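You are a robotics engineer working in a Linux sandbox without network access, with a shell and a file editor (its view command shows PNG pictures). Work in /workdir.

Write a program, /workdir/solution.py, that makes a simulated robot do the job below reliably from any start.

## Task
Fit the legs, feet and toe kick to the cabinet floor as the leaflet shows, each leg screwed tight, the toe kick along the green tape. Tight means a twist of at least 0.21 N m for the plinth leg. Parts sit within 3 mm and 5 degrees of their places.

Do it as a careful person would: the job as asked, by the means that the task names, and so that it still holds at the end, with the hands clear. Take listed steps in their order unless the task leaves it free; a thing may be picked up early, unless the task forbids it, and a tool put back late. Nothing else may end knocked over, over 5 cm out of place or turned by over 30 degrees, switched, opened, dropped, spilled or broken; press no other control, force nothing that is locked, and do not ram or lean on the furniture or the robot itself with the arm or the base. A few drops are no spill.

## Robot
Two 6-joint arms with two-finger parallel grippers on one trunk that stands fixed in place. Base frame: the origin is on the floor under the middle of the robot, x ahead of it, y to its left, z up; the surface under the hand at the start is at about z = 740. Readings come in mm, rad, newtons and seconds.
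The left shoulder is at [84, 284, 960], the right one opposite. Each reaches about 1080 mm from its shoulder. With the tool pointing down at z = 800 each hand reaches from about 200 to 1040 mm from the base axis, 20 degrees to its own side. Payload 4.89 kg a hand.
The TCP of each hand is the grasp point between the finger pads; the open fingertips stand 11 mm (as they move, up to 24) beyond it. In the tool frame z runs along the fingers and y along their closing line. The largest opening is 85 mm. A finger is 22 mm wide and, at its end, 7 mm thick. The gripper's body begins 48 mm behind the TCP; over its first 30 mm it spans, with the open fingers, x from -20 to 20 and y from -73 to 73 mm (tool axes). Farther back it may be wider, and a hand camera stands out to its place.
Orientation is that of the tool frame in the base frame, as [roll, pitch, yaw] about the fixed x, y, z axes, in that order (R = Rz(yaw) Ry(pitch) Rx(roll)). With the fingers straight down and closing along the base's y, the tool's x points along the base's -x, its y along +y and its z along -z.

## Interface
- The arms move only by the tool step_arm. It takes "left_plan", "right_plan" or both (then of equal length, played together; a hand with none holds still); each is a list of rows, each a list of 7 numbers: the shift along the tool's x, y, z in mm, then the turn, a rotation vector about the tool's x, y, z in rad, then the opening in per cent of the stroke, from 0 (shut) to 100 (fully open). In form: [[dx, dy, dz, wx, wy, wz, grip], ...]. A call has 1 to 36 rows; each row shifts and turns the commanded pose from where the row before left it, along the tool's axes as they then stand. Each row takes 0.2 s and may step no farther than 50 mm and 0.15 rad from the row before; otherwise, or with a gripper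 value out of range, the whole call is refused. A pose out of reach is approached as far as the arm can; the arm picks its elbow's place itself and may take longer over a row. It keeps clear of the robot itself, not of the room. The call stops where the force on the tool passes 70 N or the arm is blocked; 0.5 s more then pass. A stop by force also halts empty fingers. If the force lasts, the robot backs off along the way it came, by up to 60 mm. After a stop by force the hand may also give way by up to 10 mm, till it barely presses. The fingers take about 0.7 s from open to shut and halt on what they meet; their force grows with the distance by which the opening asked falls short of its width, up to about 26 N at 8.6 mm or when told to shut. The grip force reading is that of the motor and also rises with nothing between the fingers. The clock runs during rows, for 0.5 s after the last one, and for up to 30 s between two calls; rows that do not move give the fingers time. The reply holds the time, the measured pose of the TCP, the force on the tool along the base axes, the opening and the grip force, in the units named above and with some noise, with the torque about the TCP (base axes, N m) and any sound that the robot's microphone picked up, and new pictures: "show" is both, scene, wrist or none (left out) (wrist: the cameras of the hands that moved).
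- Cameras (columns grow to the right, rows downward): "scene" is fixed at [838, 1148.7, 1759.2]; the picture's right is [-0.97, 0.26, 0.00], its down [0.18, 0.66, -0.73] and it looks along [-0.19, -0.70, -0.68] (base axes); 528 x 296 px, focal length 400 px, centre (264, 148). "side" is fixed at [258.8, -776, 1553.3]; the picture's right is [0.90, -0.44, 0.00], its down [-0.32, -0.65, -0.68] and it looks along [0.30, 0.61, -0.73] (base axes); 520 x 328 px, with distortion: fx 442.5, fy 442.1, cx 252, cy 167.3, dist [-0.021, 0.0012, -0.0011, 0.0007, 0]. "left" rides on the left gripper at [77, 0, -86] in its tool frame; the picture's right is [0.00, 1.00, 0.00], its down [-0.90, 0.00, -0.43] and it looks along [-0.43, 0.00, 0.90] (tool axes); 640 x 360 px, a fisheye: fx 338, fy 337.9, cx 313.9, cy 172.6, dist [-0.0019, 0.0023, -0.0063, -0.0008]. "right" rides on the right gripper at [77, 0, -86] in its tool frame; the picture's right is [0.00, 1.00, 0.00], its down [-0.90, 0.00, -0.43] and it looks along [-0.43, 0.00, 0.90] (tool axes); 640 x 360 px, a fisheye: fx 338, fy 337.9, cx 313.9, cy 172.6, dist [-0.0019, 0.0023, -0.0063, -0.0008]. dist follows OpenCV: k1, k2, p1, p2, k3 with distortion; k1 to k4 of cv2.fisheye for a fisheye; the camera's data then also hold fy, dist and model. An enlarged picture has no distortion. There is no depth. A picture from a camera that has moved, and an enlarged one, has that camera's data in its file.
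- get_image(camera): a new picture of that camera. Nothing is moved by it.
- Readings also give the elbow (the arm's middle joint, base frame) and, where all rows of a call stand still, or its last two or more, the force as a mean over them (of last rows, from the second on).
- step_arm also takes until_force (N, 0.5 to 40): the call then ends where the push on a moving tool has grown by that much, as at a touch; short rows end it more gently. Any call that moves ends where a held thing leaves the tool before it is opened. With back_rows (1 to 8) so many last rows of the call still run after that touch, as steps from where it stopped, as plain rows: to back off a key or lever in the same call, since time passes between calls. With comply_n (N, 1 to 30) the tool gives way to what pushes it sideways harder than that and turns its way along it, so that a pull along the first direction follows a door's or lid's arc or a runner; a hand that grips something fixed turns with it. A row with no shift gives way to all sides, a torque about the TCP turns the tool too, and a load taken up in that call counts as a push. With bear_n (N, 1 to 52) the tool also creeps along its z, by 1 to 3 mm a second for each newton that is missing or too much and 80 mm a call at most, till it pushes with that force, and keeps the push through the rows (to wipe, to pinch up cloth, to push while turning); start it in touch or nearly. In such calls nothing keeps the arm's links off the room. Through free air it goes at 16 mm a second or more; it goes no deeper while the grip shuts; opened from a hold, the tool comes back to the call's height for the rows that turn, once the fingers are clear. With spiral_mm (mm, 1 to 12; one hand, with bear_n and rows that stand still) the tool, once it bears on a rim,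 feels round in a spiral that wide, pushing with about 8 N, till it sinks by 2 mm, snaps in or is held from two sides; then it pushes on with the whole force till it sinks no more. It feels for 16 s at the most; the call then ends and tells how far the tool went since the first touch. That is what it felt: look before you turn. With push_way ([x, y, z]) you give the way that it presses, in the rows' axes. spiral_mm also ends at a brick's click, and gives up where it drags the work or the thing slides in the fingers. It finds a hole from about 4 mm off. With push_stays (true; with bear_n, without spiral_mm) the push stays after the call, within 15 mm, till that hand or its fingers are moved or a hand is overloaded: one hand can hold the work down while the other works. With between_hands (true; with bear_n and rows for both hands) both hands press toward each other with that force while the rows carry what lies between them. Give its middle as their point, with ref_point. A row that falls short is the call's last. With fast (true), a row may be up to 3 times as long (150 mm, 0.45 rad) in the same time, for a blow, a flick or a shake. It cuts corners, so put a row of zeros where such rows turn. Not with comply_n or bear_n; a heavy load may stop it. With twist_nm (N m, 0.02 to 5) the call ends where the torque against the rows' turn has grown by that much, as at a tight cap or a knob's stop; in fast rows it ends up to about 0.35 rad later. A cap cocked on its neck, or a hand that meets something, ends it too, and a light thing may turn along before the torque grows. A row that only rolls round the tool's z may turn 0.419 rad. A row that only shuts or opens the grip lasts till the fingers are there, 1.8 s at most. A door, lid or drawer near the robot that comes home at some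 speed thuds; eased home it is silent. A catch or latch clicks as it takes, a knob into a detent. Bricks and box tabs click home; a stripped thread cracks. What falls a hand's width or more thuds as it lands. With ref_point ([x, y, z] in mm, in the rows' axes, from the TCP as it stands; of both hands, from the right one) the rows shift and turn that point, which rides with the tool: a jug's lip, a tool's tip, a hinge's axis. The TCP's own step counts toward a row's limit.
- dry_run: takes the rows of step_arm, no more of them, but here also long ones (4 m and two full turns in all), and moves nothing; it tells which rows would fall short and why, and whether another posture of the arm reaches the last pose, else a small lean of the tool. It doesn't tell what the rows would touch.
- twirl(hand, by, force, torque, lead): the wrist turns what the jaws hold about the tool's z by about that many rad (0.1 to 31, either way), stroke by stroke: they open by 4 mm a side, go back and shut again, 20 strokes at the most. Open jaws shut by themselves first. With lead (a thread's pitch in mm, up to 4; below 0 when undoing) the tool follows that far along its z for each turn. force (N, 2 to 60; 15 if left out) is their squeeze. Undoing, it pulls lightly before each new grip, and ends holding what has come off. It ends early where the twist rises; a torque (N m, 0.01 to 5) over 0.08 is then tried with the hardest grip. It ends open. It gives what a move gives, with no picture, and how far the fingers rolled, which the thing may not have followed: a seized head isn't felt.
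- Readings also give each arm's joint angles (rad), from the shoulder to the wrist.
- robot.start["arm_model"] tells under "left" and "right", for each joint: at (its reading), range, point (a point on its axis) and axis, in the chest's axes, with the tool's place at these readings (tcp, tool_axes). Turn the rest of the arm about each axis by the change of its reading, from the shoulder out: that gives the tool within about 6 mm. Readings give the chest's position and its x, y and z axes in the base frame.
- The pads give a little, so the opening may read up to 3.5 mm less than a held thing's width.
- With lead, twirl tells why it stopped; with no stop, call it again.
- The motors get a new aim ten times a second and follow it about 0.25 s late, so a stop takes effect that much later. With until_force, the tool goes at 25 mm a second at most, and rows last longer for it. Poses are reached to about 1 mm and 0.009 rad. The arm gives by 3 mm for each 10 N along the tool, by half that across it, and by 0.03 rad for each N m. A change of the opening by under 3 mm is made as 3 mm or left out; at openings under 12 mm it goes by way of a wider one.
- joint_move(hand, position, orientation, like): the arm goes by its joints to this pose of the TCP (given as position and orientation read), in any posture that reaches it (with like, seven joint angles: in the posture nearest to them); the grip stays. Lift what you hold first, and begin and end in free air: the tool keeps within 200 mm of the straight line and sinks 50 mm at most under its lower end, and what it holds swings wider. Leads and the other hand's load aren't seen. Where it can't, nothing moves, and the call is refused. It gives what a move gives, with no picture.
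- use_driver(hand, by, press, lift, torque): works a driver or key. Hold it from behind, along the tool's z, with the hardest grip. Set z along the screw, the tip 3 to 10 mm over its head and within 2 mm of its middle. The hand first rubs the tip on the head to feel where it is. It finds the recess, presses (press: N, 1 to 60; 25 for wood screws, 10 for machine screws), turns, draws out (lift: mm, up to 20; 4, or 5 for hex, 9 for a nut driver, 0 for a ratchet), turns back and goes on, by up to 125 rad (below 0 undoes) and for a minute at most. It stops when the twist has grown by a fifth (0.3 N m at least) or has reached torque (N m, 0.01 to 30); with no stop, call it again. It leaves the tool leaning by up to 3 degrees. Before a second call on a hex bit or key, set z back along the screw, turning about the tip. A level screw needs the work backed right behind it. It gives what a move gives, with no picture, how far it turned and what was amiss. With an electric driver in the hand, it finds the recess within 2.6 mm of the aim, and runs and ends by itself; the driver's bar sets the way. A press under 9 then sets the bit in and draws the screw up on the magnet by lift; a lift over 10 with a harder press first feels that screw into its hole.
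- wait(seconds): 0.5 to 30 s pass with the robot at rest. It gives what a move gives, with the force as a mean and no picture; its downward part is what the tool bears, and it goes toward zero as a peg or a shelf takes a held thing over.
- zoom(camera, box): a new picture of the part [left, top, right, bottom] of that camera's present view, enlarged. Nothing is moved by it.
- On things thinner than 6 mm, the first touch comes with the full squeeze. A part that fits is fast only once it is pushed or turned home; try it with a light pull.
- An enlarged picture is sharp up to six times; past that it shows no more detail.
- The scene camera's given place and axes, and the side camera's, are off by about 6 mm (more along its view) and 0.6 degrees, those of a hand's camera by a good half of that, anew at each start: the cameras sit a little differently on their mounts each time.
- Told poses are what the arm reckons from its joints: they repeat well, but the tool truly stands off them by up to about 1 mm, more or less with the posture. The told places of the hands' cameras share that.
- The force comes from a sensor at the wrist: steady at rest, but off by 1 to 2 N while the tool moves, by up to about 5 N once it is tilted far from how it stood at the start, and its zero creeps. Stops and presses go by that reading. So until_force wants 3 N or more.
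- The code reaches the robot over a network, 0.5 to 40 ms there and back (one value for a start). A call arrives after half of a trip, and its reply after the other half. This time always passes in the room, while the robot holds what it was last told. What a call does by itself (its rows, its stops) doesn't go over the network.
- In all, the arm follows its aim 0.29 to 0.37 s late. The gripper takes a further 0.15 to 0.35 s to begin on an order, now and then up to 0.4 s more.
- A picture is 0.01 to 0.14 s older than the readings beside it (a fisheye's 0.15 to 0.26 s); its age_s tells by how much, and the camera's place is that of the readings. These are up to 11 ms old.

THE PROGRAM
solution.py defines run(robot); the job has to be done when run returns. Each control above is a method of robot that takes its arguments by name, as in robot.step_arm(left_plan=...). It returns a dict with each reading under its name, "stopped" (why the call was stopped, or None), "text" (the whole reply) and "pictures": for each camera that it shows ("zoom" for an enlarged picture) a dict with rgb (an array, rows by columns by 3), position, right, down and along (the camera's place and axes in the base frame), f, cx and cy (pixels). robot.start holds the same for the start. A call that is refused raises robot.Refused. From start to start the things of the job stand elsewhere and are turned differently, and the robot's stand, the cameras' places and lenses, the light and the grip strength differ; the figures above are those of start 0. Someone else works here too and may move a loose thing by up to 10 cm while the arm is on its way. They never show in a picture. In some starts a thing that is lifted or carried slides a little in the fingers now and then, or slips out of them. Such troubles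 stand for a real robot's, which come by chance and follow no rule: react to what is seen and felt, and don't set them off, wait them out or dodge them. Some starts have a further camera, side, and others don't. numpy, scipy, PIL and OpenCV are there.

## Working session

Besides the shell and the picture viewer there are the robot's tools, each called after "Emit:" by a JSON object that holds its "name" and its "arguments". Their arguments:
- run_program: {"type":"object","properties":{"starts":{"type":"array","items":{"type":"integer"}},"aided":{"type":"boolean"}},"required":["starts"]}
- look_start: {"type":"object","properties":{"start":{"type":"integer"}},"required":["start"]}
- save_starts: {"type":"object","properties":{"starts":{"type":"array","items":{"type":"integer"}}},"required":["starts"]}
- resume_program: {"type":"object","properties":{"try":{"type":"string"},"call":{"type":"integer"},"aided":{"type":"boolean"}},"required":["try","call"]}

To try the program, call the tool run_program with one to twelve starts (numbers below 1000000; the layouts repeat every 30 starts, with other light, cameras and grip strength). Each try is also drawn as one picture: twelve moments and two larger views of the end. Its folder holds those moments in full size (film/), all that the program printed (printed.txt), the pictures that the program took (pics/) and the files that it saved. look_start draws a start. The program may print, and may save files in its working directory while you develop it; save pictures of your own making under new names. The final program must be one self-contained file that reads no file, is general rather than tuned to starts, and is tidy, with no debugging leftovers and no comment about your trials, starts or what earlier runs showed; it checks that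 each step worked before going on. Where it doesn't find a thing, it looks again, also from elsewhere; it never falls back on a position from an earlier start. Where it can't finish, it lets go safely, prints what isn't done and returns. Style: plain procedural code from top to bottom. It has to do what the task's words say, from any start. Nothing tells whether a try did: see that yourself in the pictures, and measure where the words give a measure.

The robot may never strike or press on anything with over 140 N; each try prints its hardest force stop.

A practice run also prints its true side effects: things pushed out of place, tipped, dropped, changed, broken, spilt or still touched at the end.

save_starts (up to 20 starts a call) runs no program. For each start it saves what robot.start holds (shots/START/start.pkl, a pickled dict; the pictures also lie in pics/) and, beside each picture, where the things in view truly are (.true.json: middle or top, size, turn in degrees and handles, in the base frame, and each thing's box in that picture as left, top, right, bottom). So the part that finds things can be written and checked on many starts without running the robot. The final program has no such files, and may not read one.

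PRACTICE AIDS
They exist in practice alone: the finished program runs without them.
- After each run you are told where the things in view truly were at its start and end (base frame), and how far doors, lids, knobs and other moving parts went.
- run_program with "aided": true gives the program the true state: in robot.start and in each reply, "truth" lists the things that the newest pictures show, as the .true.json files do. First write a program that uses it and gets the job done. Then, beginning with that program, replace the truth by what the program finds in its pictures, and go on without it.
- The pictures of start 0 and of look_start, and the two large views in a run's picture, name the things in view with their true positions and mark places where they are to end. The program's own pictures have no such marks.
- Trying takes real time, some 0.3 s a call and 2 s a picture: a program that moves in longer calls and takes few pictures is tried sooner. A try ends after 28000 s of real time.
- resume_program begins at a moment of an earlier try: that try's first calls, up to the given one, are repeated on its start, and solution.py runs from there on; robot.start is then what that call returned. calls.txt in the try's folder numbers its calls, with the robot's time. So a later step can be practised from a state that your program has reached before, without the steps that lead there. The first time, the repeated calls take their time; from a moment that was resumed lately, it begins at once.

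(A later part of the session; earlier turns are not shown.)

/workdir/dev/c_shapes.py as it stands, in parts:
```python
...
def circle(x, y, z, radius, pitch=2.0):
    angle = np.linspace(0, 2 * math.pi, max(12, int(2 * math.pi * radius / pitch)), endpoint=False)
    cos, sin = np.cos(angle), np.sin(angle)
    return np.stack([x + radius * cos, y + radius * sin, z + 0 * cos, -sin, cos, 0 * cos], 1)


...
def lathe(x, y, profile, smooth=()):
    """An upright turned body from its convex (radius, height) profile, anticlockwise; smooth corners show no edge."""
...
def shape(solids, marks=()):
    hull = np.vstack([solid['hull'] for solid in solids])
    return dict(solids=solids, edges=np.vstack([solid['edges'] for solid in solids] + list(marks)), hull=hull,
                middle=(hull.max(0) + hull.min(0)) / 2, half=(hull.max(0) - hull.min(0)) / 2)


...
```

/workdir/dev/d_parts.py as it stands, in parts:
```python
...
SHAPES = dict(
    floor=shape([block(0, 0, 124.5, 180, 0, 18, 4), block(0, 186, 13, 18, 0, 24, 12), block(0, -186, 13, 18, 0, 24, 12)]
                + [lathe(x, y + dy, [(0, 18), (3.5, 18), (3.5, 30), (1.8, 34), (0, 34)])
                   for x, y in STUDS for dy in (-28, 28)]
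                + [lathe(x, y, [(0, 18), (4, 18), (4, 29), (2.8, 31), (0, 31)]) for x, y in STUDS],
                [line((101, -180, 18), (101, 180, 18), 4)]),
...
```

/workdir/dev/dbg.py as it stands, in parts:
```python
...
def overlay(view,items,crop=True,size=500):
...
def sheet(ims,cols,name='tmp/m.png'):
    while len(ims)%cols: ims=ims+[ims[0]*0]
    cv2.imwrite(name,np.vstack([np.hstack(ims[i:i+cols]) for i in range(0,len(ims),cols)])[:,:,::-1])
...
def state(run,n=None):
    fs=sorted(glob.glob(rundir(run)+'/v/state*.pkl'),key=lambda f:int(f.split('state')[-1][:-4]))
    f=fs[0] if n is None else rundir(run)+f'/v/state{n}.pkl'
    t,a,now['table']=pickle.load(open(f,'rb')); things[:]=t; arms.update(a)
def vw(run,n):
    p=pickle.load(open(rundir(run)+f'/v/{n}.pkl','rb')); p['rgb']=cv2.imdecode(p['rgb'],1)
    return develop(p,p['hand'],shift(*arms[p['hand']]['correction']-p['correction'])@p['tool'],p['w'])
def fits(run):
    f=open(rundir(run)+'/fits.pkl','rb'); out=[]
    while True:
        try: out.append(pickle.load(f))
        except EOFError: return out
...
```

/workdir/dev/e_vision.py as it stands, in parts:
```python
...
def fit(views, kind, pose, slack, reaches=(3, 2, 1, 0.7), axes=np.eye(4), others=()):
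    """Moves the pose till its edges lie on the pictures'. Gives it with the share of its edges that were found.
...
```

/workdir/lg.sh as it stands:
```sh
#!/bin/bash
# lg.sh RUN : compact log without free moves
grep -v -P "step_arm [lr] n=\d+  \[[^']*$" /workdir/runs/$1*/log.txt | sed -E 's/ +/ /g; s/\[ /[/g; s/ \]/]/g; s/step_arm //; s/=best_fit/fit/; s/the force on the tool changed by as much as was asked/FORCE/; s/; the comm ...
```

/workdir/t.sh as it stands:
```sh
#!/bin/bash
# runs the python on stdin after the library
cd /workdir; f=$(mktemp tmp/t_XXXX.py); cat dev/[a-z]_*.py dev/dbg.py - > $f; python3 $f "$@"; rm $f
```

Emit:
{"name": "resume_program", "arguments": {"try": "015_start8", "call": 308, "aided": true}}

```text
start 8: the program ran to its end; ended at 1792 s after 222 calls; force stops 0; side effects: none; picture: runs/018_start8/film.png
truly, at the start (base frame, mm): leg socket middle [824.0, 438.0, 753.0], turned -24.0 degrees; glide foot middle [581.0, -311.0, 757.0], turned -93.0 degrees; leg socket middle [327.0, 116.0, 753.0], turned 59.0 degrees; glide foot middle [791.0, -155.0, 757.0], turned 79.0 degrees; leg socket middle [773.0, 196.0, 753.0], turned 131.0 degrees; glide foot middle [745.0, -44.0, 757.0], turned -95.0 degrees; leg socket middle [592.0, 446.0, 753.0], turned -49.0 degrees; glide foot middle [533.0, -520.0, 757.0], turned -41.0 degrees; toe kick hanger middle [531.0, -224.0, 748.0], turned 24.0 degrees; toe kick hanger middle [868.0, -329.0, 748.0], turned -85.0 degrees; toe kick board middle [640.0, -411.0, 794.0], turned 180.0 degrees; plinth leg middle [331.0, 217.0, 756.0], turned 49.0 degrees; plinth leg middle [935.0, 273.0, 756.0], turned 124.0 degrees; plinth leg middle [483.0, 385.0, 756.0], turned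 88.0 degrees; plinth leg middle [697.0, 467.0, 756.0], turned 121.0 degrees; cabinet leg leaflet middle [954.0, -8.0, 873.0], turned -87.0 degrees
truly, at the end (base frame, mm): leg socket middle [652.0, 145.0, 771.0], turned -90.0 degrees; glide foot middle [652.0, 145.0, 846.0], turned 97.0 degrees; leg socket middle [651.0, -105.0, 771.0], turned 90.0 degrees; glide foot middle [528.0, 145.0, 846.0], turned 178.0 degrees; leg socket middle [528.0, 146.0, 771.0], turned 90.0 degrees; glide foot middle [651.0, -105.0, 846.0], turned -35.0 degrees; leg socket middle [528.0, -105.0, 771.0], turned -90.0 degrees; glide foot middle [527.0, -105.0, 846.0], turned 60.0 degrees; toe kick hanger middle [663.0, 145.0, 793.0], turned -89.0 degrees; toe kick hanger middle [663.0, -105.0, 793.0], turned -89.0 degrees; toe kick board middle [696.0, 20.0, 808.0], turned -90.0 degrees; plinth leg middle [652.0, 145.0, 806.0], turned -86.0 degrees; plinth leg middle [528.0, 145.0, 806.0], turned -89.0 degrees; plinth leg middle [652.0, -105.0, 806.0], turned 93.0 degrees; plinth leg middle [528.0, -105.0, 806.0], turned 96.0 degrees
Trying again, as the hanger has been moved.
real 631 cpu 25 robot 1791.8 {'call': 220, 'view': 54, 'depth': 0, 'step_arm': 564.3, 'zoom': 41.3}
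```

```bash
cd /workdir; ./lg.sh 018 170 | grep -v -E "^ (inspect|=inspect True|pick_up|put_down|see_load)" | awk '!(/^ fit / && $3$4==last){print} {last=$3$4}' | head -110
```

```text
 fit_part hanger [536.8 -234.2 740. -0. -0. 113.4] state0
 fit hanger [0, 1] 0.98 [535.9 -234.7 739.8 -0.1 -0.2 113.9] moved [-0.9 -0.6 -0.1] 0.6 true [-0.5 0.7 0.1]
 =plan_move right 3.2 60.6 60.6 lean 0 0 end [653.6 145. 785. 0. 0. -0.1]
 =still_there True hanger [2] [0.54, 1.48] 0.98
 #9 t=1237 (2) r n=10 {'until_force': 6} [535.4 -234.9 765.2] F [-0.2 0.2 0.7] w 61.2 
 fit hanger [3] 0.71 [651.2 145.2 874.8 -0.2 3.3 1.5] moved [0.3 -0.3 0.9] 3.6 true [0.4 1.5 -1.2]
 fit leg [3] 0.82 [652.8 144.5 763.1 0.3 0.1 -0.1] moved [-0.7 -0.7 -0.1] 0.0 true [-0.9 0.7 -0.1]
 #18 t=1258 (9) r n=28 {'until_force': 5} [651.6 145.2 811.] F [-0.1 0.7 1.2] w 42.8 ["stopped in row 28 (right hand): FORCE; the commanded pose now lies on the row's lin
 fit hanger [4, 5] 0.97 [654.5 145.4 785.4 0.2 -0.3 5.1] moved [0.8 1.4 0.5] 5.2 true [-1.4 0.6 -0.5]
 =plan_move left 3.3 60.6 60.6 lean 1 0 end [653.6 145. 785. 0. 0. -0.1]
 =still_there False hanger [6] [0.55, 0.94] 0.98
 TROUBLE pick_up the hanger has been moved
 TROUBLE fit_part the hanger has been moved
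 fit_part hanger [859. -330.7 740. -0. -0. 4.2] state28
 fit hanger [7, 8] 0.98 [858.5 -331.3 740. -0. -0.7 4.6] moved [-0.6 -0.6 0.1] 0.8 true [-1.4 1.4 -0.1]
 =plan_move right 3.2 60.6 60.6 lean 1 0 end [653.4 -105. 785. 0. 0. -0.1]
 =still_there True hanger [9] [0.64, 1.47] 0.97
 #38 t=1310 (2) r n=9 {'until_force': 6} [858.2 -330.9 766.] F [0.6 0.3 0.7] w 60.3 
 fit hanger [10] 0.90 [652.9 -105.8 873.3 -0.2 0.9 0.5] moved [0. -0.5 0.6] 1.1 true [-0. 1.7 -0.1]
 fit leg [10] 0.82 [652.9 -106.1 763.3 0.1 -0.3 -0.1] moved [-0.3 0.1 -0.] 0.0 true [-0.7 1.2 -0.3]
 #45 t=1327 (10) r n=28 {'until_force': 5} [652.8 -105.4 811.6] F [-0.1 1. 4.5] w 42.0 
 fit hanger [11, 12] 0.96 [653.2 -105.4 785. 0.1 -0.4 1.9] moved [-0.2 -0. 0.2] 2.0 true [-1.2 1. -0.1]
 fit_part hanger [654.5 145.4 785.4 0.3 -0.4 5.2] state52
 fit hanger [13, 14] 0.98 [654.6 145.5 785.3 0.1 -0.4 5.1] moved [0.1 0.1 -0.2] 0.2 true [-1.5 0.6 -0.3]
 =plan_move left 3.3 60.6 60.6 lean 1 0 end [653.6 145. 785. 0. 0. -0.1]
 =still_there True hanger [15] [0.46, 1.6] 0.96
 #62 t=1374 (2) l n=9 {'until_force': 6} [653.4 145.6 812.4] F [0.4 -0.8 0.3] w 61.2 
 fit hanger [16] 0.96 [653.3 145.1 873.9 0.6 -1.3 0.7] moved [-0.1 -0. 1.8] 1.6 true [-2.1 -0.1 -2.2]
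 fit leg [16] 0.72 [653.4 144.8 763.2 0.3 0.1 -0.1] moved [-0.1 -0.4 0.] 0.0 true [-1.5 0.4 -0.2]
 #69 t=1389 (10) l n=28 {'until_force': 5} [652.5 144.6 811.4] F [0. -0.2 0.7] w 42.0 ["stopped in row 28 (left hand): FORCE; the commanded pose now lies on the row's lin
 fit hanger [17, 18] 0.98 [653.1 144.3 785.5 -0.3 -0.1 -0.] moved [-0.5 -0.7 0.5] 0.3 true [-1.1 -0.3 -0.5]
 fit foot [19, 20] 0.94 [745.9 -44.2 740.7 -0.2 -0.4 0.1] moved [-0.3 -0.6 0.9] 2.0 true [-0.9 0.1 -0.7]
 =plan_move right 1.7 68 68 lean 1 0 end [359.8 25. 740. 0. 0. -90.]
 =still_there True foot [21] [0.62, 0.98] 0.93
 #85 t=1429 (2) r n=9 {'until_force': 6} [745.3 -43.8 776.5] F [0.3 -0.3 0.9] w 68.0 
 fit foot [22] 0.86 [359. 26.2 806. -0. 0.7 -90.2] moved [-0.5 0.7 0.4] 0.7 true [-0. 0.1 -1.]
 #92 t=1446 (6) r n=22 {'until_force': 5} [360.4 24.4 776.5] F [-0.4 -0.6 4.8] w 49.6 
 fit_part board [641.1 -421.1 743. 0.2 -0.3 -90.] state94
 fit board [23, 24] 0.90 [640.8 -421.1 743.3 0.2 -0.2 -90.1] moved [-0.3 -0. 0.3] 0.1 true [-0.6 0.9 0.7]
 =plan_move right 1.0 30.8 30.8 lean 0 0 end [707. 20. 758. 0. 0. -0.1]
 =still_there True board [25] [1.13, 0.94] 0.94
 #103 t=1471 (2) r n=9 {'until_force': 6} [640.8 -420.8 836.4] F [0.2 0.4 1.] w 30.4 
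 fit board [26, 27] 0.72 [709.4 18.7 798.4 -0.2 -0.2 -0.5] moved [0.2 -1.1 0.4] 0.2 true [-1.2 0. -0.3]
 #114 t=1500 (5) r n=15 {'until_force': 5} [706.8 21.2 851.7] F [0.3 0.4 -1.1] w 12.7 
 fit board [28, 29] 0.88 [707. 20.8 758.2 0.1 -0.2 0.] moved [-0.2 0.8 0.1] 0.2 true [-1.8 -0.7 -0.1]
 fit_part foot [792.6 -154.9 739.6 -0.2 0.4 -0.] state121
 fit foot [30, 31] 0.96 [792.2 -155.5 740.8 -0.1 -0.3 0.] moved [-0.6 -0.5 1.2] 0.7 true [-1.3 0.4 -0.8]
 =plan_move right 2.0 68 68 lean 1 0 end [529.6 145.1 828. 0. -0. 99.9]
 =still_there True foot [32] [0.67, 0.94] 1.0
 #131 t=1548 (2) r n=9 {'until_force': 6} [792.5 -155.1 777.] F [0.3 0.3 1.4] w 68.5 
 fit foot [33] 0.91 [529.4 143.6 871.6 0.2 0.7 100.1] moved [-0.5 -1.9 -1.4] 1.0 true [-0.4 1. 0.4]
 #139 t=1569 (5) r n=16 {'until_force': 5} [529.1 145.8 867.6] F [-0.4 -1. 0.] w 50.0 ["stopped in row 16 (right hand): FORCE; the commanded pose now lies on the row's li
 fit foot [34, 35] 0.84 [529. 144.9 829.5 0.2 -0.2 99.9] moved [-0.6 -0.2 1.5] 0.2 true [-1. -0. -0.5]
 fit_part foot [533.8 -520.8 738.9 -0.1 0.7 0.] state146
 fit foot [36, 37] 0.92 [533.4 -521.1 740. -0.3 -0.3 0.] moved [-0.8 -0.2 1.1] 1.0 true [-0.4 1. 0.]
 =plan_move right 2.0 68 68 lean 1 0 end [529.4 -104.9 828. 0. -0. 99.9]
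 =still_there True foot [38] [0.59, 0.96] 0.96
 #156 t=1611 (2) r n=10 {'until_force': 6} [532.6 -521.1 775.8] F [0.6 -0.2 1.] w 68.0 
 fit foot [39] 0.94 [528.4 -106. 873. 0.5 0.7 100.] moved [-0.8 -0.2 -0.3] 1.0 true [0.5 0.6 1.]
 fit leg [39] 0.89 [528.6 -105.5 763.3 -0. -0.3 -0.1] moved [-0.7 0.7 -0.1] 0.0 true [-0.3 0.4 -0.3]
 #164 t=1631 (4) r n=16 {'until_force': 5} [528.6 -105.6 880.2] F [0.7 0. -0.1] w 50.0 ["stopped in row 11 (right hand): FORCE; the commanded pose now lies on the row's l
 #165 t=1652 (38) r n=6 {'bear_n': 6, 'spiral_mm': 4, 'push_way': [-0.016999181178498732, 0.005591816320777486, 0.9998398668934418]} [527.4 -105.7 865.1] F [10.9 5.5 5.3]
 fit foot [40, 41] 0.83 [528.3 -105.9 828.9 -0.3 0.1 99.9] moved [-1.2 -1. 0.9] 0.3 true [-1.2 0.7 0.1]
 fit_part foot [582. -311.3 738.8 0.3 0.4 -0.] state172
 fit foot [42, 43] 0.93 [581.3 -312.1 740.1 -0.1 -0.4 -0.] moved [-0.9 -0.7 1.2] 0.9 true [-0.4 1.1 -0.1]
 =plan_move left 2.5 68 68 lean 1 0 end [653.6 145. 828. -0. -0. -170.1]
 =still_there True foot [44] [0.61, 0.97] 0.96
 #181 t=1692 (2) l n=10 {'until_force': 6} [579.1 -311.7 776.3] F [1. 0. 1.1] w 68.5 
 fit foot [45] 0.97 [650.6 145.2 874.2 0.2 -0.1 -169.8] moved [-1.6 0.1 0.9] 0.2 true [-0.5 0.8 -1.2]
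 fit leg [45] 0.87 [653.4 144.9 763.2 0.3 0.1 -0.1] moved [-0.1 -0.3 0.] 0.0 true [-1.5 0.3 -0.2]
 #188 t=1711 (6) l n=16 {'until_force': 5} [653.4 144.9 865.5] F [0.5 -0.2 1.1] w 49.6 ["stopped in row 16 (left hand): FORCE; the commanded pose now lies on the row's li
 fit foot [46, 47] 0.87 [653.6 145.3 829.5 -0.1 -0.2 -170.1] moved [0.1 0.3 1.5] 0.2 true [-1.5 -0.3 -0.5]
 fit_part foot [359.8 25. 740. 0. 0. -90.] state195
 fit foot [48, 49] 0.95 [361.6 24.6 739.9 -0.1 -0.2 -90.] moved [1.8 -0.3 -0.1] 0.2 true [-1.6 0.5 0.1]
 =plan_move left 2.0 68 68 lean 0 0 end [653.4 -105. 828. 0. -0. 59.9]
 =still_there True foot [50] [0.6, 0.97] 0.99
 #203 t=1744 (2) l n=10 {'until_force': 6} [360. 25.3 775.1] F [0. -0.1 0.8] w 68.0 
 fit foot [51] 0.95 [651.5 -105.6 874.5 0.8 1.5 59.8] moved [-0.4 -0.1 1.3] 1.4 true [-1. 0.2 -1.5]
 fit leg [51] 0.88 [653.8 -105.2 763.4 0.1 -0.3 -0.1] moved [0.6 1.1 0.1] 0.0 true [-1.6 0.2 -0.4]
 #211 t=1761 (4) l n=17 {'until_force': 5} [651.5 -105.5 879.1] F [-2.3 0.1 -0.8] w 49.6 ["stopped in row 11 (left hand): FORCE; the commanded pose now lies on the row's 
 #212 t=1769 (20) l n=6 {'bear_n': 6, 'spiral_mm': 4, 'push_way': [0.023997696066354293, -0.0015921942544632915, 0.999710745916519]} [650.5 -105.5 865.5] F [1.2 -0.4 1.1]
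 fit foot [52, 53] 0.86 [652.4 -106. 829.2 -0.3 0.1 59.9] moved [-1. -1. 1.2] 0.3 true [-1.4 0.8 -0.2]
```

View /workdir/runs/018_start8/film.png

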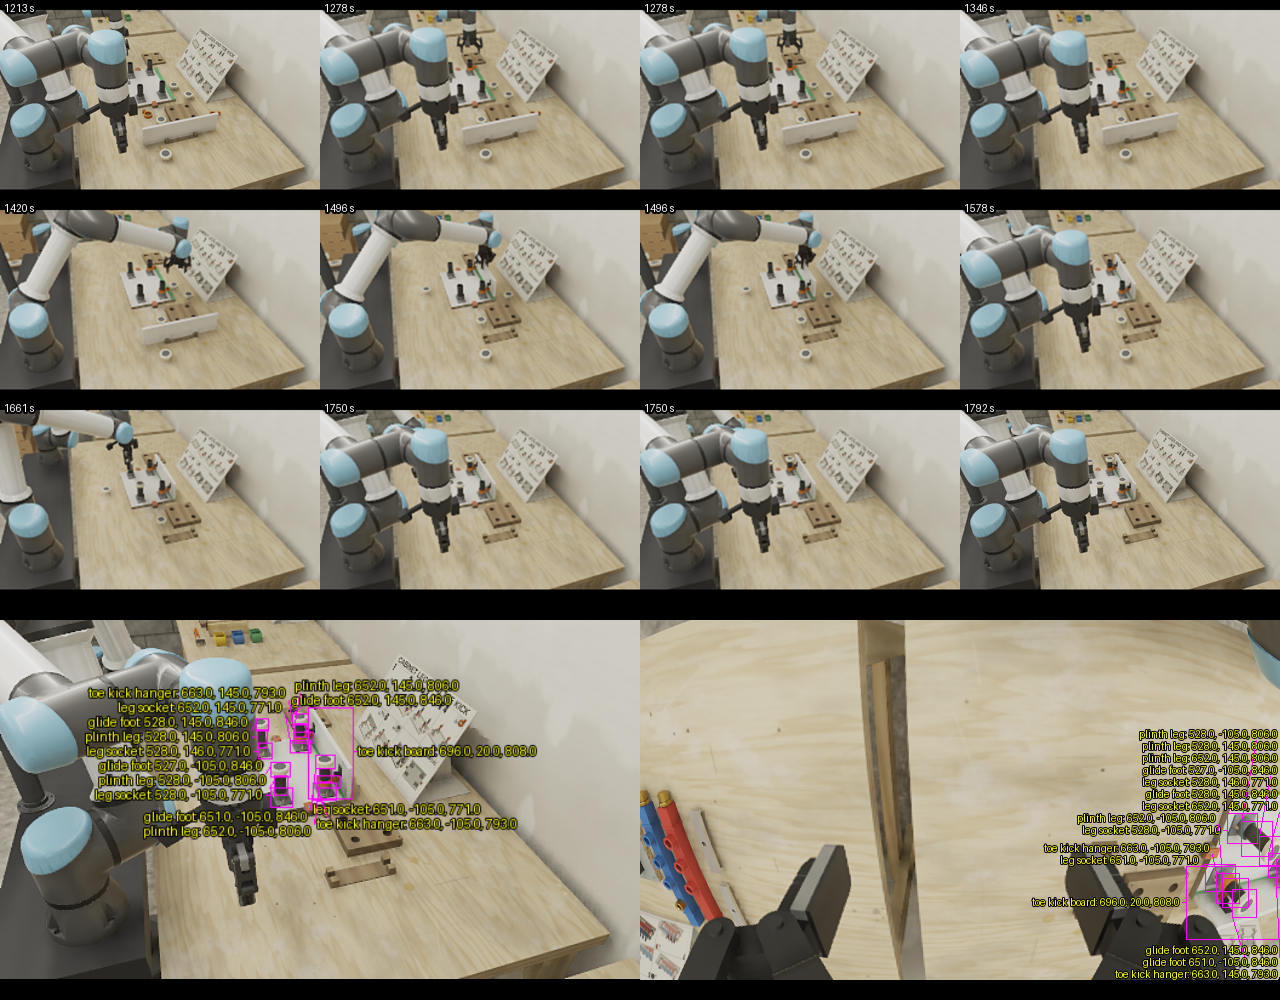

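```bash
cd /workdir; export OMP_NUM_THREADS=1; ./t.sh <<'E'
R='018'; state(R,0); ims=[]
for f in fits(R):
    if f['views'][0] in (3,26,39,40) and len(f['starts'])>1:
        for n in f['views']: ims+=[overlay(vw(R,n),[(f['kind'],f['pose'])],size=430)]
sheet(ims,3)
F=[f for f in fits(R) if f['kind']=='foot' and len(f['starts'])>1]; VV=[[vw(R,n) for n in f['views']] for f in F]
for zs,zt in ((21,32),(20,32),(20.5,32),(20,32.5),(20,31.5)):
    SHAPES['foot']=shape([lathe(0, 0, [(0, 0), (8.4, 0), (9.9, 2), (9.9, zs), (0, zs)]),lathe(0, 0, [(0, zs), (25, zs), (25, zt), (23, 34), (0, 34)])], [circle(0, 0, 34, 17.1, 1.3)])
    r=[fit(V,'foot',f['pose'],(4,4,2,3,3,6),(1.5,1,.5,.3),others=f['k'].get('others',())) for f,V in zip(F,VV)]
    print(zs,zt,np.array([x[1] for x in r]),np.array([x[0][2,3] for x in r]).round(1)[[0,2,4,5,7,8,10]])
E
```

```text
21 32 [0.63 0.82 0.85 0.89 0.79 0.77 0.92 0.66 0.62 0.95 0.83 0.9  0.92 0.68] [740.6 740.8 829.5 740.  829.  740.  829.5]
20 32 [0.66 0.79 0.82 0.9  0.73 0.73 0.91 0.63 0.65 0.94 0.78 0.88 0.91 0.64] [740.8 740.9 829.5 740.1 829.1 740.1 829.5]
20.5 32 [0.67 0.82 0.84 0.9  0.8  0.75 0.92 0.67 0.64 0.94 0.83 0.91 0.91 0.69] [740.7 740.8 829.6 740.  829.  740.1 829.5]
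20 32.5 [0.67 0.63 0.72 0.67 0.67 0.67 0.72 0.61 0.65 0.83 0.71 0.8  0.76 0.64] [740.5 740.6 829.5 739.7 829.  739.9 829.5]
20 31.5 [0.73 0.84 0.84 0.89 0.76 0.77 0.92 0.68 0.69 0.96 0.82 0.9  0.93 0.71] [740.9 741.1 829.6 740.3 829.1 740.3 829.7]
```

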